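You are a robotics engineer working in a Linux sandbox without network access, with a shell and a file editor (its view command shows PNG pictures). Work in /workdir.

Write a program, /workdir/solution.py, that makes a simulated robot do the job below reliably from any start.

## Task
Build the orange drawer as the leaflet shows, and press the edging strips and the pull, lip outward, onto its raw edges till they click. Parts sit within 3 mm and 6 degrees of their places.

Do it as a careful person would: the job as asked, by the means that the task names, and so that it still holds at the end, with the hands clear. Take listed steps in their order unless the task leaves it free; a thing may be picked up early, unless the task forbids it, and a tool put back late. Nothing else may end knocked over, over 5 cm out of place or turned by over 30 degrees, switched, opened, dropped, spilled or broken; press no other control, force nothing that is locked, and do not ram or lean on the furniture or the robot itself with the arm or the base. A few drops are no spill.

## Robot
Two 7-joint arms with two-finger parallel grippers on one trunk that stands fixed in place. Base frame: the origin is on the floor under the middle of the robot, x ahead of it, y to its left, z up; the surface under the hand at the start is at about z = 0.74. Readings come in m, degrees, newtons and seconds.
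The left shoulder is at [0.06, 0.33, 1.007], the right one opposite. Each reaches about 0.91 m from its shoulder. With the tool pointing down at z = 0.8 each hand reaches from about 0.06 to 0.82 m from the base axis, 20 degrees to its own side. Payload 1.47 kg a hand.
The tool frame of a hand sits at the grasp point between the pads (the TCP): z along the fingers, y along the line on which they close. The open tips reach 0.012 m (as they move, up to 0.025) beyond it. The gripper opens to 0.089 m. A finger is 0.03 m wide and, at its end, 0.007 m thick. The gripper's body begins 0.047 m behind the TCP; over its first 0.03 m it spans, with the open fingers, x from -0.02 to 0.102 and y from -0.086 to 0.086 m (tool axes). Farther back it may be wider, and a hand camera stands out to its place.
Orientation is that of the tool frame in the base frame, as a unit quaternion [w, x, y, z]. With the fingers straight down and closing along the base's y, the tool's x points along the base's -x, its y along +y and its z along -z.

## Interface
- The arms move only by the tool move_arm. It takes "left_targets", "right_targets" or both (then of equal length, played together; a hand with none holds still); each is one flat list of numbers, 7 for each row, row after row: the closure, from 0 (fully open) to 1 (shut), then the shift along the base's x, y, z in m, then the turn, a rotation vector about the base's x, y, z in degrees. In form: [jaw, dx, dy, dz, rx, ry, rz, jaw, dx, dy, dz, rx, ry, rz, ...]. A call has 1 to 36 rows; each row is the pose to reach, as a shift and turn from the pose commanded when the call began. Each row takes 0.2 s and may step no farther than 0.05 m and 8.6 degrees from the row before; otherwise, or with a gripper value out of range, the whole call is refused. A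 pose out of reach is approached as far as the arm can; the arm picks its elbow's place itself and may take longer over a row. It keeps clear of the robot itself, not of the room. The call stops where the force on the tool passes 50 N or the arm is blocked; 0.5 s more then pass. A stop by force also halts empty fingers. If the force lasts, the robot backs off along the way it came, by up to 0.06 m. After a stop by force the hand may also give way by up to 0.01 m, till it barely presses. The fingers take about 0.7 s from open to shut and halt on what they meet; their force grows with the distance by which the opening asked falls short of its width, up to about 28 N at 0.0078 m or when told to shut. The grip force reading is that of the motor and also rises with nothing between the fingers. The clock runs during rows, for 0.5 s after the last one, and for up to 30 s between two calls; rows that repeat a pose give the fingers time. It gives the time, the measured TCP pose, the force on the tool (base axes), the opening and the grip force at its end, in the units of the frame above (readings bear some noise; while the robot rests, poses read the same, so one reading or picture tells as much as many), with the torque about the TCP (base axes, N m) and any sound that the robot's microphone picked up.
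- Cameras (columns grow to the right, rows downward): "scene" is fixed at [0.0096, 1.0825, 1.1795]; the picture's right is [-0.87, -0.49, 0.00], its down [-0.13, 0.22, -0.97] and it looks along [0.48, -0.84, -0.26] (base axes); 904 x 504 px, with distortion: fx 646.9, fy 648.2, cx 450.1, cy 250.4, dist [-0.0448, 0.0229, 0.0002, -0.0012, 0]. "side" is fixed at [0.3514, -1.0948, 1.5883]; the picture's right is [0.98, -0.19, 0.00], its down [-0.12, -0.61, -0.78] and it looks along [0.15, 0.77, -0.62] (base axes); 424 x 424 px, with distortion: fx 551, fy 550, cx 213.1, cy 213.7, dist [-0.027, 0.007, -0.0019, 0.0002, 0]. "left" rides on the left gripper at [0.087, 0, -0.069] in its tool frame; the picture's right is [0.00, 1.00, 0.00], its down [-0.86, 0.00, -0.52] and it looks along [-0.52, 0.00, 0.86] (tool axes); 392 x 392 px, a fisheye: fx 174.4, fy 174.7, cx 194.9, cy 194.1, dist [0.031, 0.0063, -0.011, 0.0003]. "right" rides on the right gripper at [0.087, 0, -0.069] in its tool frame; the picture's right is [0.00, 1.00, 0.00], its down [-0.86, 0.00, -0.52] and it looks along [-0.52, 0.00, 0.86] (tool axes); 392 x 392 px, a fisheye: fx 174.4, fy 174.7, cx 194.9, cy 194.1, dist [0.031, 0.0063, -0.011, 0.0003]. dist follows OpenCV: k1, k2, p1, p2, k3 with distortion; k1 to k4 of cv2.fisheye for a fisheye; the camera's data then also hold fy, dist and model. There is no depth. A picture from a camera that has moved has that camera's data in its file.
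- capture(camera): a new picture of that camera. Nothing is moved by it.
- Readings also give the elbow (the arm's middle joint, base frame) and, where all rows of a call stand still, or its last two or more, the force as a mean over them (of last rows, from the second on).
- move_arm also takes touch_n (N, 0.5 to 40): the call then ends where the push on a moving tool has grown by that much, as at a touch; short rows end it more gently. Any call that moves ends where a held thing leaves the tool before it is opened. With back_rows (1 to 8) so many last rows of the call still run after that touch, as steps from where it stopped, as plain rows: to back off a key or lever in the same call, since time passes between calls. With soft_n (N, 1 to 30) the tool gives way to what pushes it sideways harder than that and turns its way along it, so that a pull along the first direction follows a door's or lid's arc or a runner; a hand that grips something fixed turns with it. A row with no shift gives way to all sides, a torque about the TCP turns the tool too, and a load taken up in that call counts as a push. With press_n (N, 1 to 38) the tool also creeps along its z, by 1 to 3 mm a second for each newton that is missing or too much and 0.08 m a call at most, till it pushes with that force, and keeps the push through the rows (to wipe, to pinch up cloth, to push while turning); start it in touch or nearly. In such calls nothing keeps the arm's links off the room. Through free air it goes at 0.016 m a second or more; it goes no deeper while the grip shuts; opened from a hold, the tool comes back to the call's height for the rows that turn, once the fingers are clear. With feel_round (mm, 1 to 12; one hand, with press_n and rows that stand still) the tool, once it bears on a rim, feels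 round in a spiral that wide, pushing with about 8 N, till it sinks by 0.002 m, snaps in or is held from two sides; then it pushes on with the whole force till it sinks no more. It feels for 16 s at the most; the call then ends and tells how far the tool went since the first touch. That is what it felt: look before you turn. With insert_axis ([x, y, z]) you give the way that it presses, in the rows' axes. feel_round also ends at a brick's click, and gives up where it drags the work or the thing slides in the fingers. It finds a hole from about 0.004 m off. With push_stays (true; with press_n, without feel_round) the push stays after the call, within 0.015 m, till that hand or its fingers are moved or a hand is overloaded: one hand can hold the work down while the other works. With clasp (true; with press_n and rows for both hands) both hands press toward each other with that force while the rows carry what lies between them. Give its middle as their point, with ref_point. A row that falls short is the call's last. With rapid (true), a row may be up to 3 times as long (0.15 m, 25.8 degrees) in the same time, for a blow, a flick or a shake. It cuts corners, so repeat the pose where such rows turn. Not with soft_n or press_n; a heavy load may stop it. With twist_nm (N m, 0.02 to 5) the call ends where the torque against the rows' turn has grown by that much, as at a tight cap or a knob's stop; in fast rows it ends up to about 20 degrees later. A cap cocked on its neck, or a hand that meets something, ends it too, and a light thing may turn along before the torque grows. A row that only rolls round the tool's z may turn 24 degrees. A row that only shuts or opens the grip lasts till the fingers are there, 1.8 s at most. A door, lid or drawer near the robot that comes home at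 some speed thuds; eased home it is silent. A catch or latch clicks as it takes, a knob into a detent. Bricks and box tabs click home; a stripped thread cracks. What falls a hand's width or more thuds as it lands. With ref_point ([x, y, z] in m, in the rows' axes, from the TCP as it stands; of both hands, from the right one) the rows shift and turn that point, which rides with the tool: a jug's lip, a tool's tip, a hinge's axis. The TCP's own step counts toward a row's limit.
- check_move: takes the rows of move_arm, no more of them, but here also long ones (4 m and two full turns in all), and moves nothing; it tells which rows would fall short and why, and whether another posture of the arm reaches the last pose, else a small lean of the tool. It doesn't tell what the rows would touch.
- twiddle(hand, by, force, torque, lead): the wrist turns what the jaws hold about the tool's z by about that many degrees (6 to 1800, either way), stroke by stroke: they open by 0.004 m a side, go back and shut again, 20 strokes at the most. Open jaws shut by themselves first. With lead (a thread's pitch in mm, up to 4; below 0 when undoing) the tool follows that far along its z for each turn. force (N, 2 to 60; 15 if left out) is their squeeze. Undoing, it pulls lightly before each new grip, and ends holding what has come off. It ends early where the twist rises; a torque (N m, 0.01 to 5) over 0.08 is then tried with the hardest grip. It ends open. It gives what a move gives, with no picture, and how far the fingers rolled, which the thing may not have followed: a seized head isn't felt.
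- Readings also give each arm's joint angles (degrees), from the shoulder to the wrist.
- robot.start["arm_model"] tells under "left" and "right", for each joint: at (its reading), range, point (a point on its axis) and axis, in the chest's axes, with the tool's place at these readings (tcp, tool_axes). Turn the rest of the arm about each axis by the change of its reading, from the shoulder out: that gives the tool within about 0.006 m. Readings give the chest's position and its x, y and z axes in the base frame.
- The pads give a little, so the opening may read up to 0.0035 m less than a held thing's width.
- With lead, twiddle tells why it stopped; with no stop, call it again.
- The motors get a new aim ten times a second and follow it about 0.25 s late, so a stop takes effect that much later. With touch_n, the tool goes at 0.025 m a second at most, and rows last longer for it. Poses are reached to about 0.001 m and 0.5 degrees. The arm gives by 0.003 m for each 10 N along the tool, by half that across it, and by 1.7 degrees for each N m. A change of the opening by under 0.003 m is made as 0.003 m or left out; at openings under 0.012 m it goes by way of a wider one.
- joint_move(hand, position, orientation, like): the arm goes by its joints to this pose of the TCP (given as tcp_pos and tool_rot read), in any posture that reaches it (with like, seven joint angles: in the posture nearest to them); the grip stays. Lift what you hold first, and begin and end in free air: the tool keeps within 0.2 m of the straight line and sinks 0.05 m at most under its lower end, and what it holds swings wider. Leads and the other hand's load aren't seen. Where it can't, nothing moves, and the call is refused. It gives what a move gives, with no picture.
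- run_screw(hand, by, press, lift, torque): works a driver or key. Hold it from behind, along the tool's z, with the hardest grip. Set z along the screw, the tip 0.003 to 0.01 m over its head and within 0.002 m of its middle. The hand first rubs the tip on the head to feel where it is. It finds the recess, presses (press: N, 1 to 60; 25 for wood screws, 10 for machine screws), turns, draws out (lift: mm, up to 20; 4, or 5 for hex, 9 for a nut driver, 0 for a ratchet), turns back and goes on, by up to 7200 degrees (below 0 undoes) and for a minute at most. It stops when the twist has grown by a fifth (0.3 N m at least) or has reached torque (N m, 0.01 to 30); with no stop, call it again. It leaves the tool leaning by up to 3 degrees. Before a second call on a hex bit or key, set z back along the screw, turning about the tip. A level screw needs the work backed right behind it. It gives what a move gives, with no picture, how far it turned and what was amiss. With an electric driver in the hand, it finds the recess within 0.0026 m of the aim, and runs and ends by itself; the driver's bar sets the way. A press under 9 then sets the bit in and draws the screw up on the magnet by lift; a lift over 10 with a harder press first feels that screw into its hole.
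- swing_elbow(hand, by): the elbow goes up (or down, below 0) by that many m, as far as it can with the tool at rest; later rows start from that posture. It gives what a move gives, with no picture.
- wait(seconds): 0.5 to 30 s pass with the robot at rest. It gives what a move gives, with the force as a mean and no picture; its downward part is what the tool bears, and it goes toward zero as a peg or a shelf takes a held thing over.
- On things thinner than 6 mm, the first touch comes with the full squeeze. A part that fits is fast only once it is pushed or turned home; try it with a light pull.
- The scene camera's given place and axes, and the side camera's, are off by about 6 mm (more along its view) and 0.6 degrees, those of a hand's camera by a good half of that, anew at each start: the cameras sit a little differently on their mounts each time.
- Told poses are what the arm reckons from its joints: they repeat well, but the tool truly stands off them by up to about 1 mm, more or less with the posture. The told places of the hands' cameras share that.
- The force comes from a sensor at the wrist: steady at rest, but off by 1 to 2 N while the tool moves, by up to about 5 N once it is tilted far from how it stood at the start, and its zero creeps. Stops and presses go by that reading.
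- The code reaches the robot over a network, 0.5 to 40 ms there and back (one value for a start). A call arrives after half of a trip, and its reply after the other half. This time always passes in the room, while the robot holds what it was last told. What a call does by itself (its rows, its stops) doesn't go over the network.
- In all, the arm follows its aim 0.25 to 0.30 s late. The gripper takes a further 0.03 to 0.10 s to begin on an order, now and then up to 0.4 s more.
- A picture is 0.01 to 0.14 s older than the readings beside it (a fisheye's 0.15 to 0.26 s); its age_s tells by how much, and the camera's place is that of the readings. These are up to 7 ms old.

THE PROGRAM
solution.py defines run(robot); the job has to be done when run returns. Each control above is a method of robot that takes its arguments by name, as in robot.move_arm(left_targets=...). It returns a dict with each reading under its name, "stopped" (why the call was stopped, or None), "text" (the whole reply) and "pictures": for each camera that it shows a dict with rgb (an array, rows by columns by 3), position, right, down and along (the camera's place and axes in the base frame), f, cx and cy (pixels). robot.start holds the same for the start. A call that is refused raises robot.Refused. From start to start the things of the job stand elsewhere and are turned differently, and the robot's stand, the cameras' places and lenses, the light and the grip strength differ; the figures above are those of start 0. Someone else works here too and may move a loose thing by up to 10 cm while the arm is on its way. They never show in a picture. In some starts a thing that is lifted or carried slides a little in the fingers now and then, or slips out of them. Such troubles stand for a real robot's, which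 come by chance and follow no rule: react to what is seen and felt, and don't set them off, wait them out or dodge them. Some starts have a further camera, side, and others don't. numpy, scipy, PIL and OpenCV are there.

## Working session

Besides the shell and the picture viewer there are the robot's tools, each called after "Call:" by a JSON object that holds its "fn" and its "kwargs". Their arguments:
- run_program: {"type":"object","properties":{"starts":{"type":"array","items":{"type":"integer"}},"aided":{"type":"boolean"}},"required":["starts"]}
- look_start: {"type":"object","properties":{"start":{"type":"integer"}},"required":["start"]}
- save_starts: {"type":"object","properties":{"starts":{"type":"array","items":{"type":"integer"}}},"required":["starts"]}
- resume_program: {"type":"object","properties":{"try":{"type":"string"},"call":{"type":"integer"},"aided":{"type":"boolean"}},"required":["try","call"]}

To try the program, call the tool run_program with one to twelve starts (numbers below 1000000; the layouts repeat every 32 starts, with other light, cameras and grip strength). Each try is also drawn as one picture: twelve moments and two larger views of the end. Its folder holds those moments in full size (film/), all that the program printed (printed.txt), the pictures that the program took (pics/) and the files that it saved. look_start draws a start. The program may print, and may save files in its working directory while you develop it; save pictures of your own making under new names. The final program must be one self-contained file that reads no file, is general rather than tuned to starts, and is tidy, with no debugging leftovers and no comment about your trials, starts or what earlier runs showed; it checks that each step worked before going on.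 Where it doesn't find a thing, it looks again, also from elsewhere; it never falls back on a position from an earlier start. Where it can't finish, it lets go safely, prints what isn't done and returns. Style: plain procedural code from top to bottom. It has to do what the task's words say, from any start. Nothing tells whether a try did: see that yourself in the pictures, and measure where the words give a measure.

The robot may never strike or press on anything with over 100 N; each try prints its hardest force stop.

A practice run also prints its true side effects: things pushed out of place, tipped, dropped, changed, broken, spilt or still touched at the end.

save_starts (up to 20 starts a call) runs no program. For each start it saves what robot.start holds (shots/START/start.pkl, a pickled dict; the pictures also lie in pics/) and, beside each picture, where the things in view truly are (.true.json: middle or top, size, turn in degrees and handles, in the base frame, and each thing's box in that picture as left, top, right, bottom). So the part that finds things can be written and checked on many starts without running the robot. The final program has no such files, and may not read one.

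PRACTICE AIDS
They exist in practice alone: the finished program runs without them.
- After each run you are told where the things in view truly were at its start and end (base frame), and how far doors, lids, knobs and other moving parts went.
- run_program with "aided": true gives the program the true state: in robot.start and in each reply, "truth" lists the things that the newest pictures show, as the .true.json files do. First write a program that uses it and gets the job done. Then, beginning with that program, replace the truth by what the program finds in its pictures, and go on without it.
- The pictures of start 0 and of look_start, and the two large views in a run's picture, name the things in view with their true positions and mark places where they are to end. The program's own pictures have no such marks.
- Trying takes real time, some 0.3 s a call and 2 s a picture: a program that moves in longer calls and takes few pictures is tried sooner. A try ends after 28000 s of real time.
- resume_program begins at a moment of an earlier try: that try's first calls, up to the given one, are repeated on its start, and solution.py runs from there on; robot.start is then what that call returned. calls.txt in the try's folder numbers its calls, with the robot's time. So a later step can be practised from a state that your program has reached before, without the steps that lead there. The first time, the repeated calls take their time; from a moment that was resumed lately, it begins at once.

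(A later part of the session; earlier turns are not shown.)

View /workdir/v/a.png

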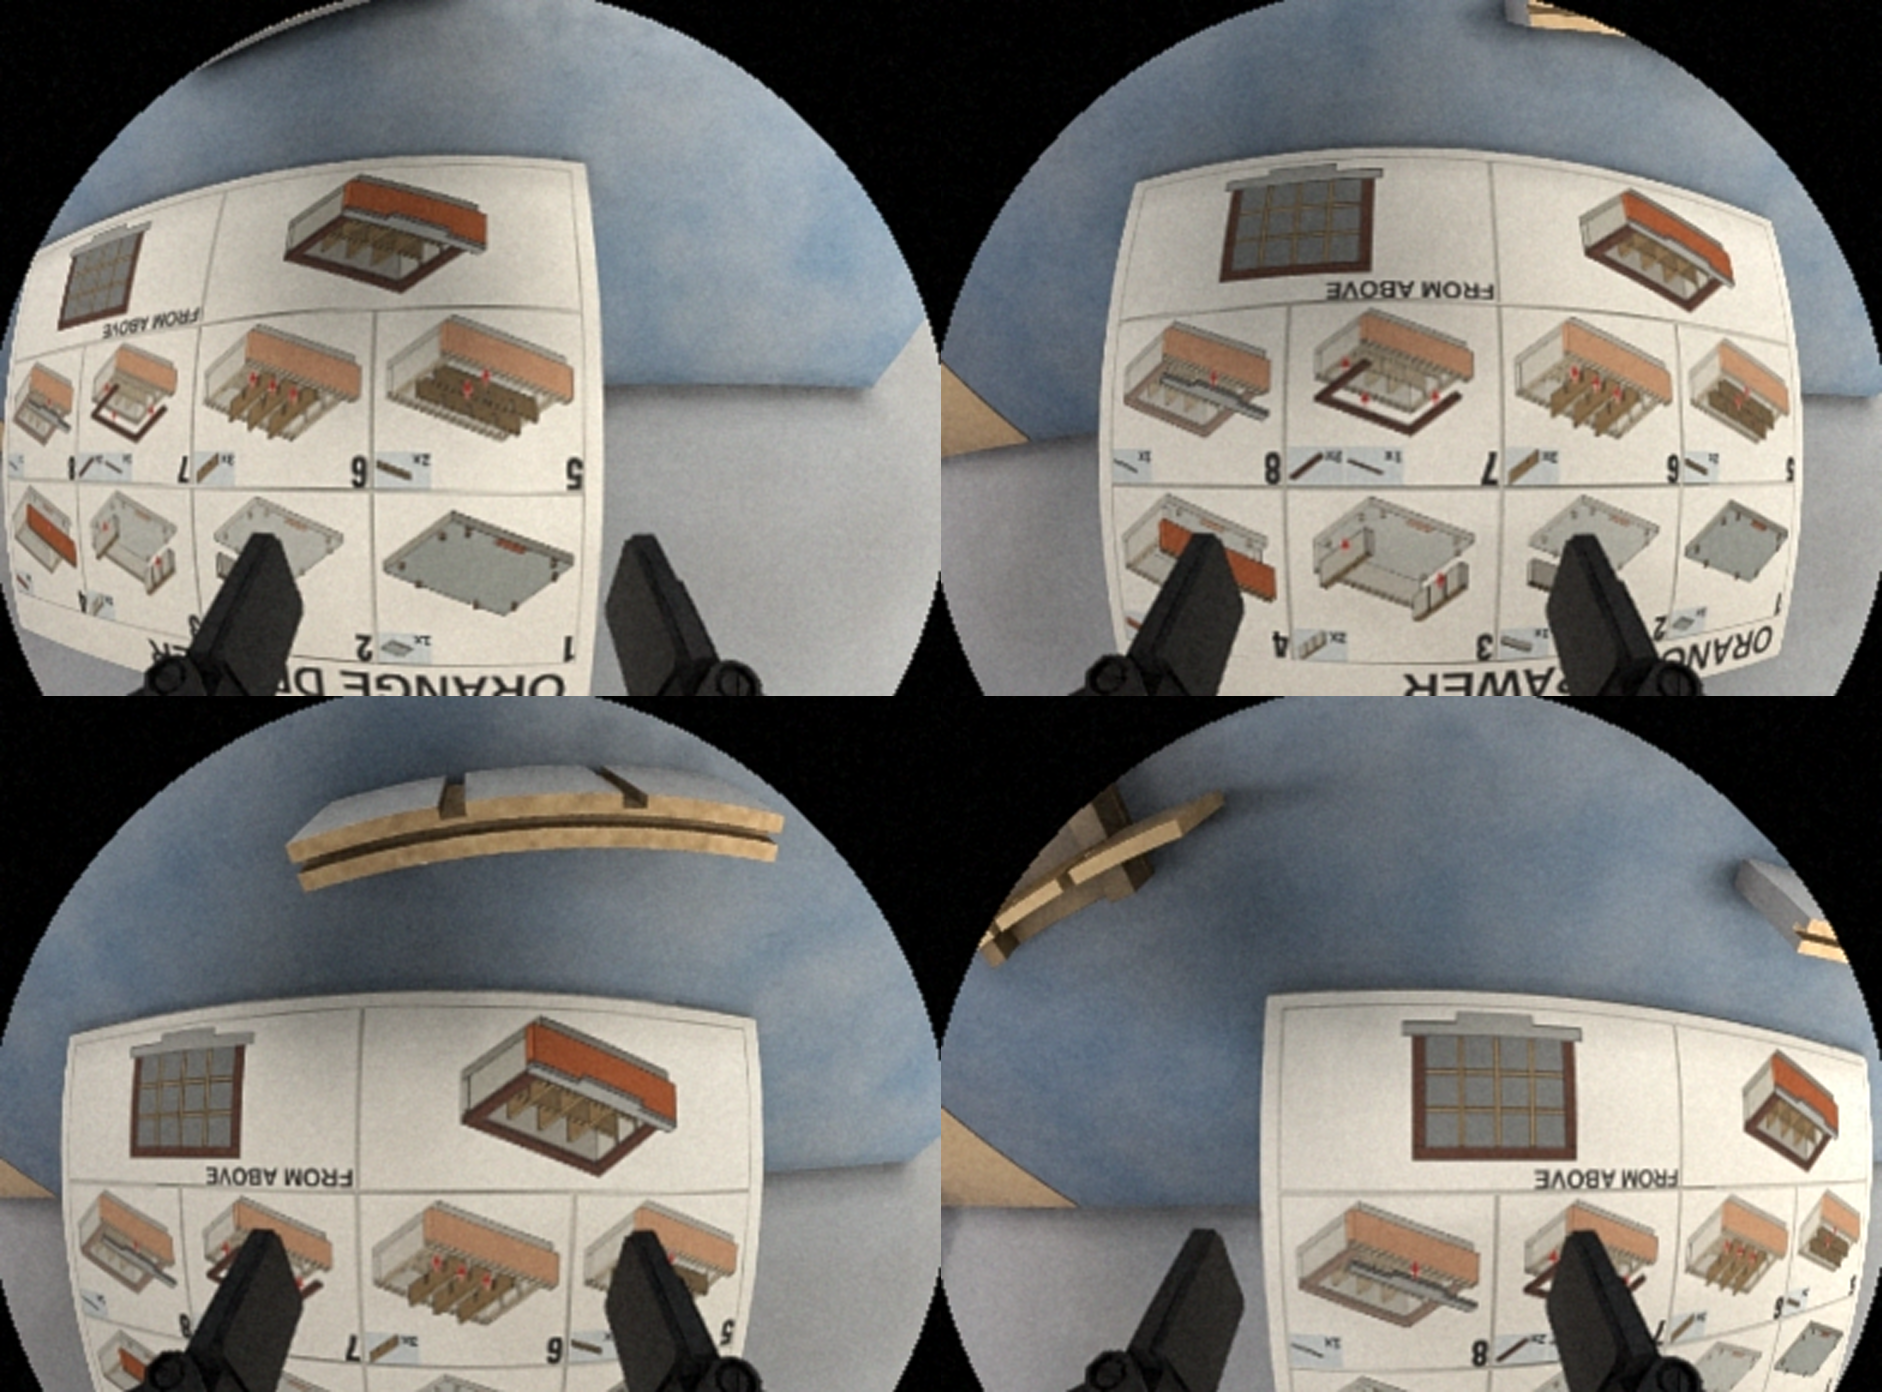

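```bash
cd /workdir; pip list 2>/dev/null | head -50; which gcc g++ cc; cat > dev/base0.py <<'E'
import numpy as np, pickle, time
from scipy.spatial.transform import Rotation as Rot
np.set_printoptions(precision=4,suppress=True,linewidth=200)
S={'pics':[]}
SH={'left':np.array([.06,.33]),'right':np.array([.06,-.33])}
def rotm(q): return Rot.from_quat([q[1],q[2],q[3],q[0]]).as_matrix()
def pose(h): return np.array(S['r'][h+'_tcp_pos'],float), rotm(S['r'][h+'_tool_rot'])
def wrap(a): return (a+180)%360-180
def down(yaw,pitch=0,roll=0):
    "yaw: heading of tool x (the camera's side)"
    return (Rot.from_euler('z',yaw,degrees=True)*Rot.from_euler('x',180,degrees=True)*Rot.from_euler('x',roll,degrees=True)*Rot.from_euler('y',pitch,degrees=True)).as_matrix()
def head(R): return np.degrees(np.arctan2(R[1,0]+R[0,1],R[0,0]-R[1,1]))
def az(h,p): d=p[:2]-SH[h]; return np.degrees(np.arctan2(d[1],d[0]))
def go(h,p,R=None,jaw=None,step=0.045,hold=0,**kw):
    robot=S['robot']
    p0,R0=pose(h); p=np.array(p,float)
    if R is None: R=R0
    if jaw is None: jaw=S.get('jaw'+h,0)
    S['jaw'+h]=jaw
    d=p-p0
    j7=S['r'][h+'_joint angles'][6]*(1 if h=='left' else -1)
    psi0=j7+wrap(head(R0)-az(h,p0)-j7); psi1=wrap(head(R)-az(h,p))
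    dy=wrap(head(R)-head(R0))
    if abs(dy)>20 or np.linalg.norm(d)>.2: dy=psi1+az(h,p)-psi0-az(h,p0)
    Z=lambda a:Rot.from_euler('z',a,degrees=True)
    w=Rot.from_matrix(Z(-dy).as_matrix()@R@R0.T).as_rotvec(degrees=True)
    n=int(max(1,np.ceil(np.linalg.norm(d)/step),np.ceil((abs(dy)+np.linalg.norm(w))/8.4)))
    P=[(d*i/n,Z(dy*i/n)*Rot.from_rotvec(w*i/n,degrees=True)) for i in list(range(0,n+1))+[n]*hold]
    for k in range(0,len(P)-1,20):
        rows=[]
        for q,r in P[k+1:k+21]: rows+=[jaw,*(q-P[k][0]),*(r*P[k][1].inv()).as_rotvec(degrees=True)]
        S['r']=robot.move_arm(**{h+'_targets':[float(x) for x in rows]},**kw)
        if S['r']['stopped']: print('stopped',S['r']['stopped']); break
    return S['r']
def err(h,p,R):
    p0,R0=pose(h); return np.round((p0-p)*1000,2),np.round(Rot.from_matrix(R0@R.T).as_rotvec(degrees=True),2)
def snap(c,name=''):
    r=S['robot'].capture(camera=c)
    pic=r['pictures'][c]; pic['cam']=c; pic['name']=name; pic['truth']=r.get('truth')
    pic['read']={k:v for k,v in S['r'].items() if k not in('pictures','truth','text')}
    S['pics'].append(pic)
    return r
def save(): pickle.dump(S['pics'],open('pics.pkl','wb'))
def camover(h,c,R,name=''):
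    p=np.array(c)-R@np.array([.087,0,-.069])
    go(h,p,R,hold=1); print(name,err(h,p,R),S['r'][h+'_joint angles'],round(wrap(head(R)-az(h,p))),S['r']['time_s']); snap(h,name)
E
cat dev/base0.py > solution.py; cat >> solution.py <<'E'
def run(robot):
    S['robot']=robot; S['r']=robot.start
    go('right',[0.3,-0.5,1.05],down(0))
    go('left',[0.4,0.2,1.05],down(0))
    # reach
    p0,R0=pose('left')
    for z in (0.76,0.8,0.9,1.0):
      for x in (0.77,0.78,0.79,0.80):
        print(z,x,robot.check_move(left_targets=[0,*map(float,np.array([x,.33,z])-p0),0,0,0])['text'])
    b=np.array([0.384,0.097]); a=np.radians(-52); u=np.array([np.cos(a),np.sin(a)]); v=np.array([-u[1],u[0]])
    for yaw in (-142,-52,38,110):
        camover('left',[*b,1.0],down(yaw,25),'bot')
    for i,j,yaw in ((0,1,38),(1,0,-52),(0,-1,-142)):
        camover('left',[*(b+i*u*.11+j*v*.09),.87],down(yaw),'botc')
    go('left',[*b,.95],down(-90))
    camover('left',[.571,.202,.98],down(-90),'side')
    camover('left',[.571,.202,.89],down(-90),'side')
    camover('left',[.571,.202,.89],down(0),'side')
    camover('left',[.50,.202,.89],down(90),'side')
    camover('left',[.48,.415,.98],down(90),'rack')
    camover('left',[.48,.415,.91],down(0),'front')
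    camover('left',[.425,.415,.91],down(0),'back')
    camover('left',[.46,.31,.91],down(0),'front')
    camover('left',[.35,.415,.89],down(0),'rack')
    camover('left',[.30,.415,.88],down(0),'pull')
    camover('left',[.259,.38,.88],down(-90),'pull')
    camover('left',[.259,.25,.87],down(-90),'pull')
    go('left',[0.3,0.5,1.05],down(0))
    for x in (.52,.42,.32):
        camover('right',[x,-.165,1.0],down(0,25),'rrack')
    for x in (.538,.46,.38,.32):
        camover('right',[x,-.165,.885],down(0),'rrack')
    camover('right',[.6,-.165,.885],down(0),'ldiv')
    camover('right',[.44,-.05,.885],down(90),'ends')
    camover('right',[.3,-.05,.885],down(90),'ends')
    camover('right',[.2,-.03,.86],down(90),'ends')
    save()
E
```

```text
which: no gcc in (/usr/local/sbin:/usr/local/bin:/usr/sbin:/usr/bin:/sbin:/bin)
which: no g++ in (/usr/local/sbin:/usr/local/bin:/usr/sbin:/usr/bin:/sbin:/bin)
which: no cc in (/usr/local/sbin:/usr/local/bin:/usr/sbin:/usr/bin:/sbin:/bin)
```

Call:
{"fn": "run_program", "kwargs": {"starts": [18], "aided": true}}

```text
start 18: the program ran to its end; ended at 83 s after 83 calls; force stops 0; side effects: none; picture: runs/004_start18/film.png
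truly, at the start (base frame, m): drawer bottom middle [0.384, 0.097, 0.753], turned -52.0 degrees; orange drawer front middle [0.48, 0.415, 0.775], turned -90.0 degrees; long drawer back middle [0.425, 0.415, 0.771], turned -90.0 degrees; slotted drawer side middle [0.571, 0.202, 0.765], turned 93.0 degrees; slotted drawer side middle [0.552, 0.454, 0.765], turned 71.0 degrees; long divider middle [0.499, -0.165, 0.765], turned -90.0 degrees; long divider middle [0.538, -0.165, 0.765], turned -90.0 degrees; short divider middle [0.382, -0.165, 0.765], turned -90.0 degrees; short divider middle [0.421, -0.151, 0.765], turned -90.0 degrees; short divider middle [0.46, -0.165, 0.765], turned -90.0 degrees; short edging strip middle [0.207, -0.127, 0.747], turned -83.0 degrees; short edging strip middle [0.304, -0.165, 0.761], turned -90.0 degrees; long edging strip middle [0.343, -0.165, 0.761], turned -90.0 degrees; edge pull strip middle [0.259, 0.415, 0.761], turned -90.0 degrees; leaflet middle [0.754, 0.112, 0.873], turned -96.0 degrees
truly, at the end (base frame, m): drawer bottom middle [0.384, 0.097, 0.753], turned -52.0 degrees; orange drawer front middle [0.48, 0.415, 0.775], turned -90.0 degrees; long drawer back middle [0.425, 0.415, 0.771], turned -90.0 degrees; slotted drawer side middle [0.571, 0.202, 0.765], turned 93.0 degrees; slotted drawer side middle [0.552, 0.454, 0.765], turned 71.0 degrees; long divider middle [0.499, -0.165, 0.765], turned -90.0 degrees; long divider middle [0.538, -0.165, 0.765], turned -90.0 degrees; short divider middle [0.382, -0.165, 0.765], turned -90.0 degrees; short divider middle [0.421, -0.151, 0.765], turned -90.0 degrees; short divider middle [0.46, -0.165, 0.765], turned -90.0 degrees; short edging strip middle [0.207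, -0.127, 0.747], turned -83.0 degrees; short edging strip middle [0.304, -0.165, 0.761], turned -90.0 degrees; long edging strip middle [0.343, -0.165, 0.761], turned -90.0 degrees; edge pull strip middle [0.259, 0.415, 0.761], turned -90.0 degrees
2, 115.0, -41.9, 53.5, -57.2] -85 39.8
side (array([-0.4, -0.6,  1.3]), array([ 0.23,  0.11, -0.23])) [-38.8, 14.9, 55.9, 132.7, -19.3, 40.7, 30.9] 17 42.8
side (array([ 0.2,  0.1, -0.4]), array([-0.  ,  0.  ,  0.16])) [-11.1, 20.0, 38.3, 122.6, -18.1, 42.9, 129.1] 116 45.7
rack (array([-0.2,  0.7, -0.1]), array([-0.08, -0.08,  0.  ])) [-30.3, -6.4, 29.9, 132.9, 4.1, 52.6, 87.0] 90 47.7
front (array([-0.1, -0.3,  0. ]), array([ 0.  ,  0.11, -0.11])) [-25.3, -12.0, 11.4, 152.6, 3.7, 39.3, -17.2] -14 50.7
back (array([ 0.2,  0.5, -0.1]), array([ 0.  , -0.23,  0.  ])) [-27.6, -23.7, 11.6, 162.5, 7.2, 40.7, -22.4] -17 51.9
front (array([-0.2, -0.4, -0.2]), array([ 0.  , -0.11,  0.  ])) [-18.4, -19.5, 23.6, 158.2, 11.9, 40.3, -5.2] 4 53.2
rack (array([ 0.5, -0.2,  0.2]), array([ 0.  ,  0.11, -0.  ])) [-28.3, -39.4, 8.0, 176.4, 7.3, 43.0, -27.5] -23 54.8
pull (array([-0.1,  0. , -0.1]), array([ 0.  , -0.11,  0.11])) [7.3, -76.5, -58.5, 181.2, -58.8, 75.8, 8.4] -29 56.7
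pull (array([0.3, 0. , 0. ]), array([ 0.16, -0.  , -0.  ])) [28.8, -76.9, -73.9, 166.7, -71.4, 81.0, -74.2] -125 59.7
pull (array([-0.4,  0.2, -0.4]), array([ 0.16, -0.  , -0.  ])) [45.4, -72.6, -68.3, 176.3, -67.4, 74.1, -48.1] -92 61.1
rrack (array([0.09, 0.7 , 0.  ]), array([-0.04,  0.18, -0.36])) [16.1, -11.3, 7.3, 149.2, -24.3, 20.8, 45.0] -22 66.4
rrack (array([ 0.49, -0.6 , -0.6 ]), array([-0.02, -0.07,  0.11])) [22.9, -31.8, 10.1, 165.4, -18.4, 25.6, 47.5] -28 67.8
rrack (array([ 0.59, -0.2 , -0.3 ]), array([ 0.09, -0.18,  0.14])) [39.3, -57.2, 14.1, 176.6, -9.9, 43.2, 55.0] -38 69.1
rrack (array([-0.8, -0.2,  0.2]), array([0.  , 0.34, 0.11])) [27.9, 6.1, -5.0, 137.5, 1.1, 36.7, 21.9] -23 70.9
rrack (array([-0.3,  0.1,  0.3]), array([-0.23, -0.23,  0.11])) [30.2, -6.0, -2.3, 152.2, -1.0, 33.7, 28.6] -28 72.1
rrack (array([ 0.3, -0.1, -0. ]), array([ 0.11, -0.  , -0.23])) [33.5, -19.7, 2.0, 165.1, 1.3, 34.5, 34.4] -35 73.4
rrack (array([-0.2,  0.2,  0.4]), array([ 0.11, -0.11, -0.11])) [40.3, -32.2, 4.5, 173.7, 3.9, 38.3, 41.1] -44 74.6
ldiv (array([ 0.4,  0.3, -0.1]), array([ 0.11, -0.  , -0.23])) [25.9, 15.3, -6.0, 125.0, 2.6, 39.8, 18.3] -20 76.8
ends (array([-0.1, -0.4,  0.1]), array([-0.08, -0.24,  0.32])) [20.1, 6.2, 6.8, 137.5, -1.5, 36.2, -62.2] 63 79.7
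ends (array([-0.3,  0.2, -0.6]), array([ 0.16,  0.  , -0.16])) [27.0, -15.0, 12.8, 160.9, 6.2, 33.8, -55.5] 51 81.3
ends (array([ 0.1, -0.1,  0.4]), array([ 0.08,  0.08, -0.08])) [41.2, -21.8, 19.5, 171.4, 14.6, 30.0, -43.2] 33 82.7
```

```bash
cd /workdir; head -26 runs/004_start18/printed.txt | cut -c1-260; python3 -c "
import pkgutil; print([m.name for m in pkgutil.iter_modules() if 'site-packages' in str(m.module_finder)])"; cat > dev/vw.py <<'E'
import pickle,cv2,numpy as np
def load(r):
    import glob
    return pickle.load(open(glob.glob(f'/workdir/runs/{r}*/pics.pkl')[0],'rb'))
def sheet(ims,cols=4,k=1,name='a'):
    ims=[cv2.resize(np.ascontiguousarray(i),None,fx=k,fy=k,interpolation=cv2.INTER_CUBIC if k>1 else cv2.INTER_AREA) for i in ims]
    ims=[i if i.ndim==3 else np.dstack([i]*3) for i in ims]
    H=max(i.shape[0] for i in ims);W=max(i.shape[1] for i in ims)
    ims=[np.pad(i,((0,H-i.shape[0]),(0,W-i.shape[1]),(0,0))) for i in ims]
    while len(ims)%cols: ims.append(ims[0]*0)
    cv2.imwrite(f'/workdir/v/{name}.png',np.vstack([np.hstack(ims[i:i+cols]) for i in range(0,len(ims),cols)])[:,:,::-1])
E
cd dev; python3 -c "
from vw import *
P=load('004')
sheet([P[i]['rgb'][:290] for i in (0,4,5,6,8,9,10,12,14)],3,1.6)
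sheet([P[i]['rgb'][:290] for i in (16,17,18,20,22,24,25,28,29)],3,1.6,'b')
"
```

```text
0.76 0.77 every row is in reach
0.76 0.78 every row is in reach
0.76 0.79 left hand would fall short: row 1 (row 1: the arm is stretched; short by 0.006 m and 0.0 degrees; no clear posture reaches the last pose from here; it does with the tool turned by [0.0, -15.0, 0.0] degrees about the base axes)
0.76 0.8 left hand would fall short: row 1 (row 1: the arm is stretched; short by 0.019 m and 0.0 degrees; no clear posture reaches the last pose from here; it does with the tool turned by [21.0, -21.0, 0.0] degrees about the base axes)
0.8 0.77 every row is in reach
0.8 0.78 every row is in reach
0.8 0.79 left hand would fall short: row 1 (row 1: the arm is stretched; short by 0.008 m and 0.0 degrees; no clear posture reaches the last pose from here; it does with the tool turned by [0.0, -15.0, 0.0] degrees about the base axes)
0.8 0.8 left hand would fall short: row 1 (row 1: the arm is stretched; short by 0.021 m and 0.0 degrees; no clear posture reaches the last pose from here; it does with the tool turned by [0.0, -15.0, 0.0] degrees about the base axes)
0.9 0.77 every row is in reach
0.9 0.78 left hand would fall short: row 1 (row 1: the arm is stretched; short by 0.013 m and 0.0 degrees; no clear posture reaches the last pose from here; it does with the tool turned by [0.0, -15.0, 0.0] degrees about the base axes)
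0.9 0.79 left hand would fall short: row 1 (row 1: the arm is stretched; short by 0.024 m and 0.0 degrees; no clear posture reaches the last pose from here; it does with the tool turned by [0.0, -15.0, 0.0] degrees about the base axes)
0.9 0.8 left hand would fall short: row 1 (row 1: the arm is stretched; short by 0.038 m and 0.0 degrees; no clear posture reaches the last pose from here; it does with the tool turned by [21.0, -21.0, 0.0] degrees about the base axes)
1.0 0.77 left hand would fall short: row 1 (row 1: the arm is stretched; short by 0.035 m and 0.0 degrees; no clear posture reaches the last pose from here; it does with the tool turned by [21.0, -21.0, 0.0] degrees about the base axes)
1.0 0.78 left hand would fall short: row 1 (row 1: the arm is stretched; short by 0.046 m and 0.0 degrees; no clear posture reaches the last pose from here; it does with the tool turned by [21.0, -21.0, 0.0] degrees about the base axes)
1.0 0.79 left hand would fall short: row 1 (row 1: the arm is stretched; short by 0.058 m and 0.0 degrees; no clear posture reaches the last pose from here; it does with the tool turned by [0.0, -30.0, 0.0] degrees about the base axes)
1.0 0.8 left hand would fall short: row 1 (row 1: the arm is stretched; short by 0.068 m and 0.0 degrees; no clear posture reaches the last pose from here; it does with the tool turned by [0.0, -30.0, 0.0] degrees about the base axes)
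bot (array([0.45, 0.31, 0.5 ]), array([ 0.07, -0.19, -0.23])) [120.1, -33.3, -93.5, 123.6, -11.5, 65.5, -107.3] -113 16.5
bot (array([ 0.59,  0.15, -0.3 ]), array([-0.12, -0.01, -0.15])) [50.3, -34.8, -24.6, 167.2, -8.8, 22.2, -17.7] -19 19.5
bot (array([-0.75,  0.09,  0.4 ]), array([ 0.02, -0.04,  0.24])) [8.3, -13.7, 45.3, 141.5, -20.0, 50.4, 104.1] 81 22.5
bot (array([ 0.01,  0.19, -0.2 ]), array([-0.22, -0.  , -0.23])) [8.7, 20.8, 40.9, 105.7, -21.6, 83.4, 167.6] 149 25.0
botc (array([ 0.34, -0.55,  0.  ]), array([ 0.22, -0.29, -0.08])) [-9.7, 6.2, 44.5, 143.0, -8.7, 32.7, 79.9] 73 28.2
botc (array([ 0.14, -0.48, -0.2 ]), array([ 0.1 , -0.05,  0.15])) [-21.6, 14.8, 57.2, 138.0, -21.7, 35.8, 0.8] -15 31.2
botc (array([-0.64,  0.25,  0.1 ]), array([-0.07, -0.15,  0.07])) [-44.8, 24.8, 79.0, 141.4, -39.4, 40.5, -76.9] -106 34.2
side (array([-0.1,  0.3,  0.2]), array([ 0.57, -0.08, -0.  ])) [-58.4, 29.7, 72.4, 110.9, -32.4, 63.4, -62.6] -85 38.4
side (array([ 0.3, -0.2, -0.9]), array([-0.32,  0.16, -0.08])) [-51.6, 37.7, 62.2, 115.0, -41.9, 53.5, -57.2] -85 39.8
side (array([-0.4, -0.6,  1.3]), array([ 0.23,  0.11, -0.23])) [-38.8, 14.9, 55.9, 132.7, -19.3, 40.7, 30.9] 17 42.8
['OpenGL', 'PIL', 'absl', 'etils', 'fsspec', 'glfw', 'importlib_resources', 'mujoco', 'numpy', 'scipy', 'typing_extensions', 'zipp']
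```

View /workdir/v/a.png

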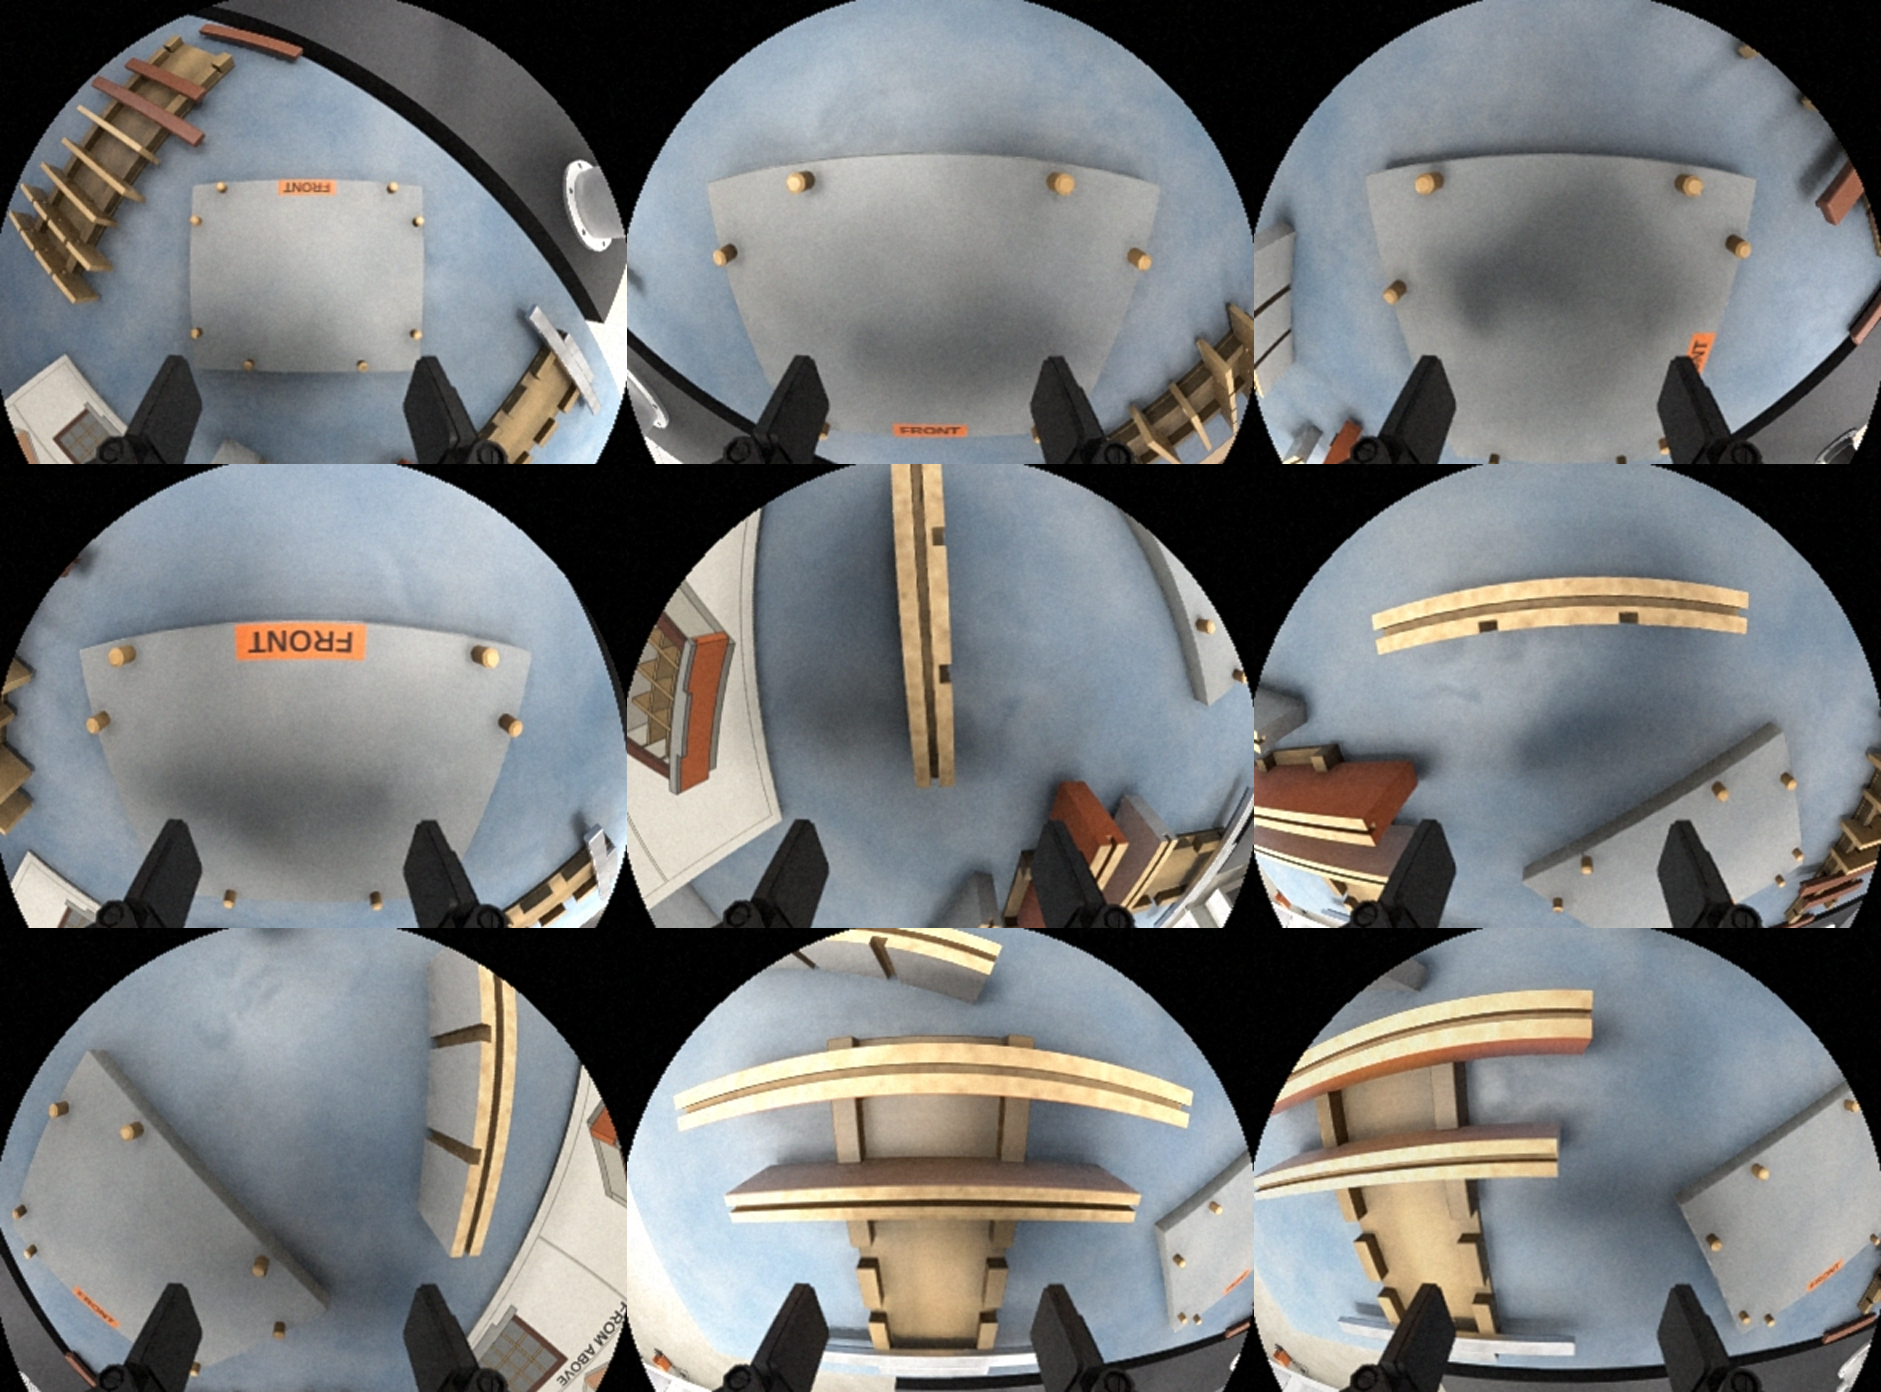

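View /workdir/v/b.png

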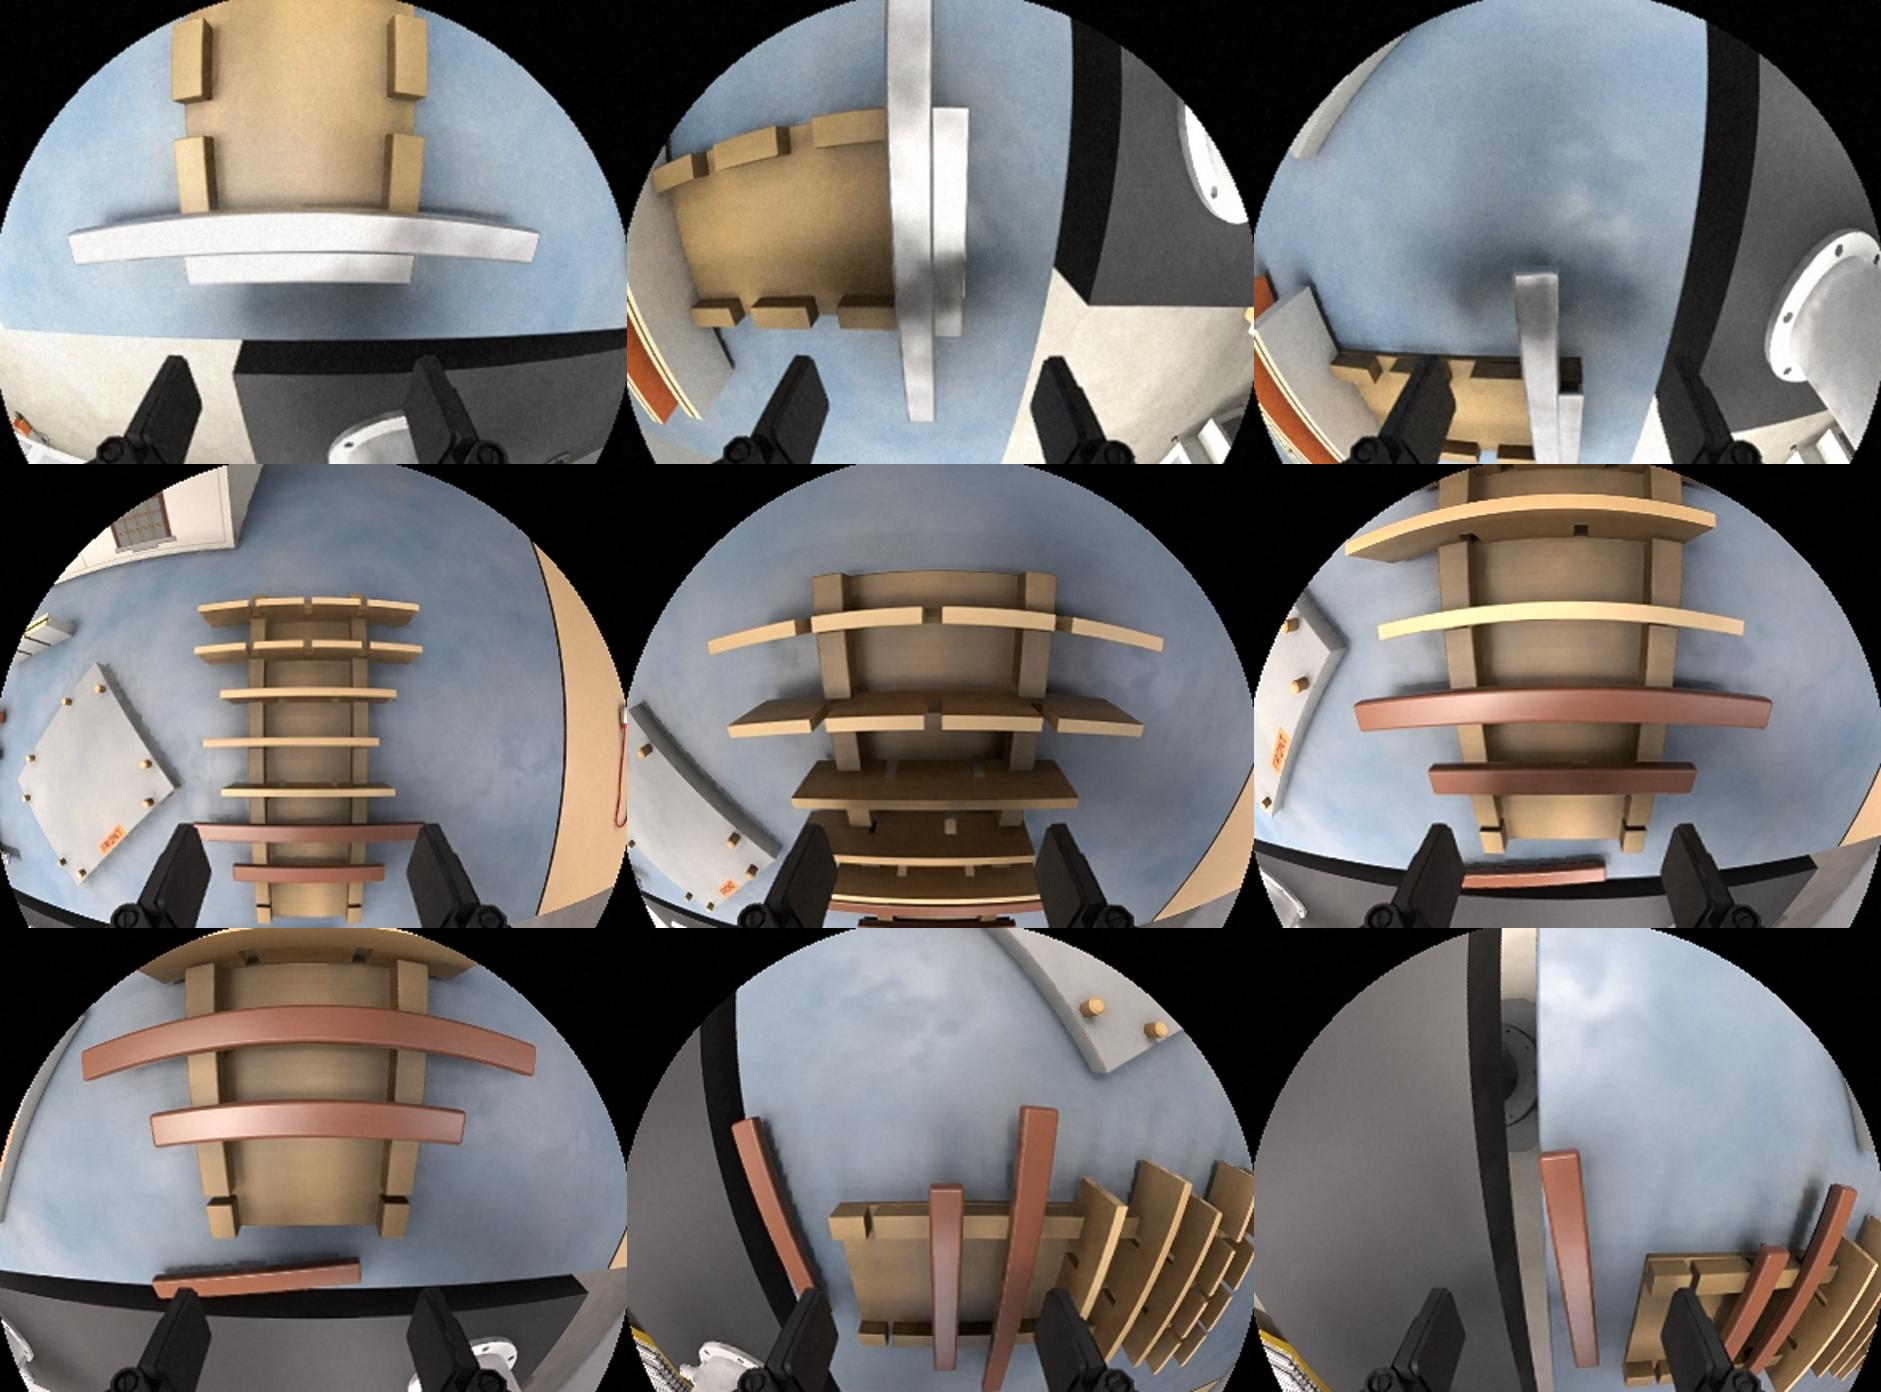

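```bash
cd /workdir/dev; cat > m0.py <<'E'
from vw import *
from scipy.spatial.transform import Rotation as Rot
from scipy.optimize import least_squares
np.set_printoptions(precision=4,suppress=True,linewidth=200)
P=load('004')
def cam(p,c):
    R=np.array([p['right'],p['down'],p['along']]).T
    return R@Rot.from_rotvec(c[3:6]).as_matrix(), np.array(p['position'])+R@c[:3]
def proj(p,X,c=np.zeros(9)):
    R,t=cam(p,c); q=(X-t)@R
    r=np.hypot(q[...,0],q[...,1])+1e-12; th=np.arctan2(r,q[...,2]); k=p['dist']; t2=th*th
    d=th*(1+t2*(k[0]+t2*(k[1]+t2*(k[2]+t2*k[3]))))/r
    return np.stack([(p['f']+c[6])*d*q[...,0]+p['cx']+c[7],(p['fy']+c[6])*d*q[...,1]+p['cy']+c[8]],-1)
def ortho(p,o,u,v,a,b,res,c=np.zeros(9)):
    A,B=np.meshgrid(np.arange(a[0],a[1],res),np.arange(b[1],b[0],-res))
    m=proj(p,np.array(o)+A[...,None]*np.array(u)+B[...,None]*np.array(v),c).astype(np.float32)
    return cv2.remap(p['rgb'],m,None,cv2.INTER_CUBIC)
if __name__=='__main__':
    cr=[(4,108,114),(4,60,160),(4,320,162),(5,110,115),(5,88,183),(6,143,271),(6,305,120),(10,82,126),(10,162,211),(10,12,177)]
    sheet([np.pad(P[i]['rgb'],((20,20),(20,20),(0,0)))[y+4:y+36,x+4:x+36] for i,x,y in cr],5,9)
E
python3 m0.py
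```

```text
(no output)
```

View /workdir/v/a.png

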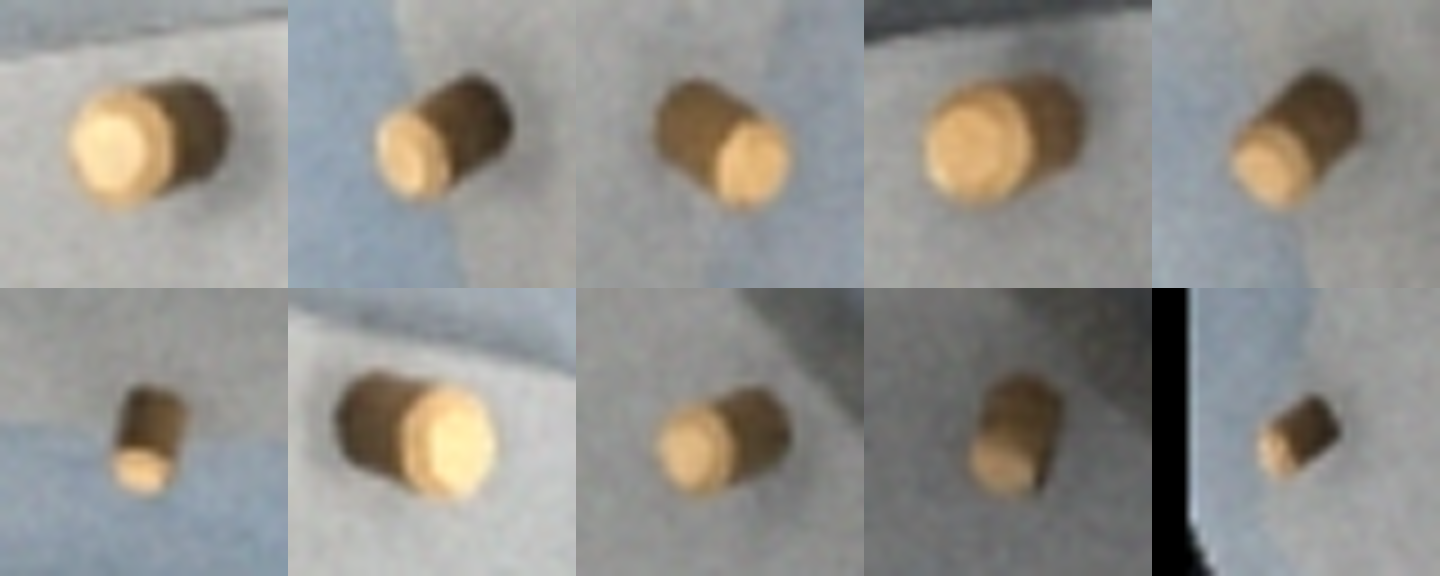

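```bash
cd /workdir/dev; cat > m1.py <<'E'
from m0 import *
pg=np.array([[-.055,.078],[.055,.078],[-.078,-.078],[.078,-.078],[-.098,-.05],[-.098,.05],[.098,-.05],[.098,.05]])
def W(q,pg):
    a=q[2];return np.c_[pg@np.array([[np.cos(a),np.sin(a)],[-np.sin(a),np.cos(a)]])+q[:2],np.full(len(pg),q[3])]
q0=np.array([.384,.097,np.radians(-52),.762])
obs=[]
for i in (0,1,2,3,4,5,6,9,10):
    p=P[i];im=p['rgb'].astype(float);w=(im[...,0]-im[...,2])/(im[...,0]+im[...,2]+10)
    n,l,st,ce=cv2.connectedComponentsWithStats((w>.15).astype(np.uint8))
    ce=ce[(st[:,4]>12)&(st[:,4]<300)]
    for k,u in enumerate(proj(p,W(q0,pg))):
        d=np.linalg.norm(ce-u,axis=1)
        if d.min()<12: obs.append((i,k,ce[d.argmin()]))
def f(x): 
    X=x[6:].reshape(8,3); return np.concatenate([proj(P[i],X[k],np.r_[x[:6],0,0,0])-u for i,k,u in obs])
r=least_squares(f,np.r_[np.zeros(6),W(q0,pg).ravel()],loss='soft_l1',f_scale=.3,x_scale=1e-3)
print(len(obs),r.x[:6],np.median(abs(r.fun)))
X=r.x[6:].reshape(8,3); c=X[4:].mean(0); u=(X[6]+X[7]-X[4]-X[5]);u/=np.linalg.norm(u);v=np.cross([0,0,1],u)
print(c,np.degrees(np.arctan2(u[1],u[0])));print(np.c_[(X-c)@u,(X-c)@v,X[:,2]])
cal=np.r_[r.x[:6],0,0,0]
c[2]=.752
sheet([ortho(P[i],c,u,v,(-.12,.12),(-.1,.1),.0005,cal) for i in (0,4,6,9)],4)
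E
python3 m1.py
```

```text
65 [ 0.0042  0.0027  0.0068 -0.0017  0.0032  0.0036] 0.20989077963017166
[0.3834 0.096  0.762 ] -52.9469348122521
[[-0.0498  0.0771  0.7621]
 [ 0.0496  0.0773  0.7622]
 [-0.0747 -0.0786  0.7612]
 [ 0.0745 -0.0782  0.762 ]
 [-0.0973 -0.0497  0.7616]
 [-0.0972  0.0497  0.762 ]
 [ 0.0972 -0.0496  0.7619]
 [ 0.0973  0.0496  0.7624]]
```

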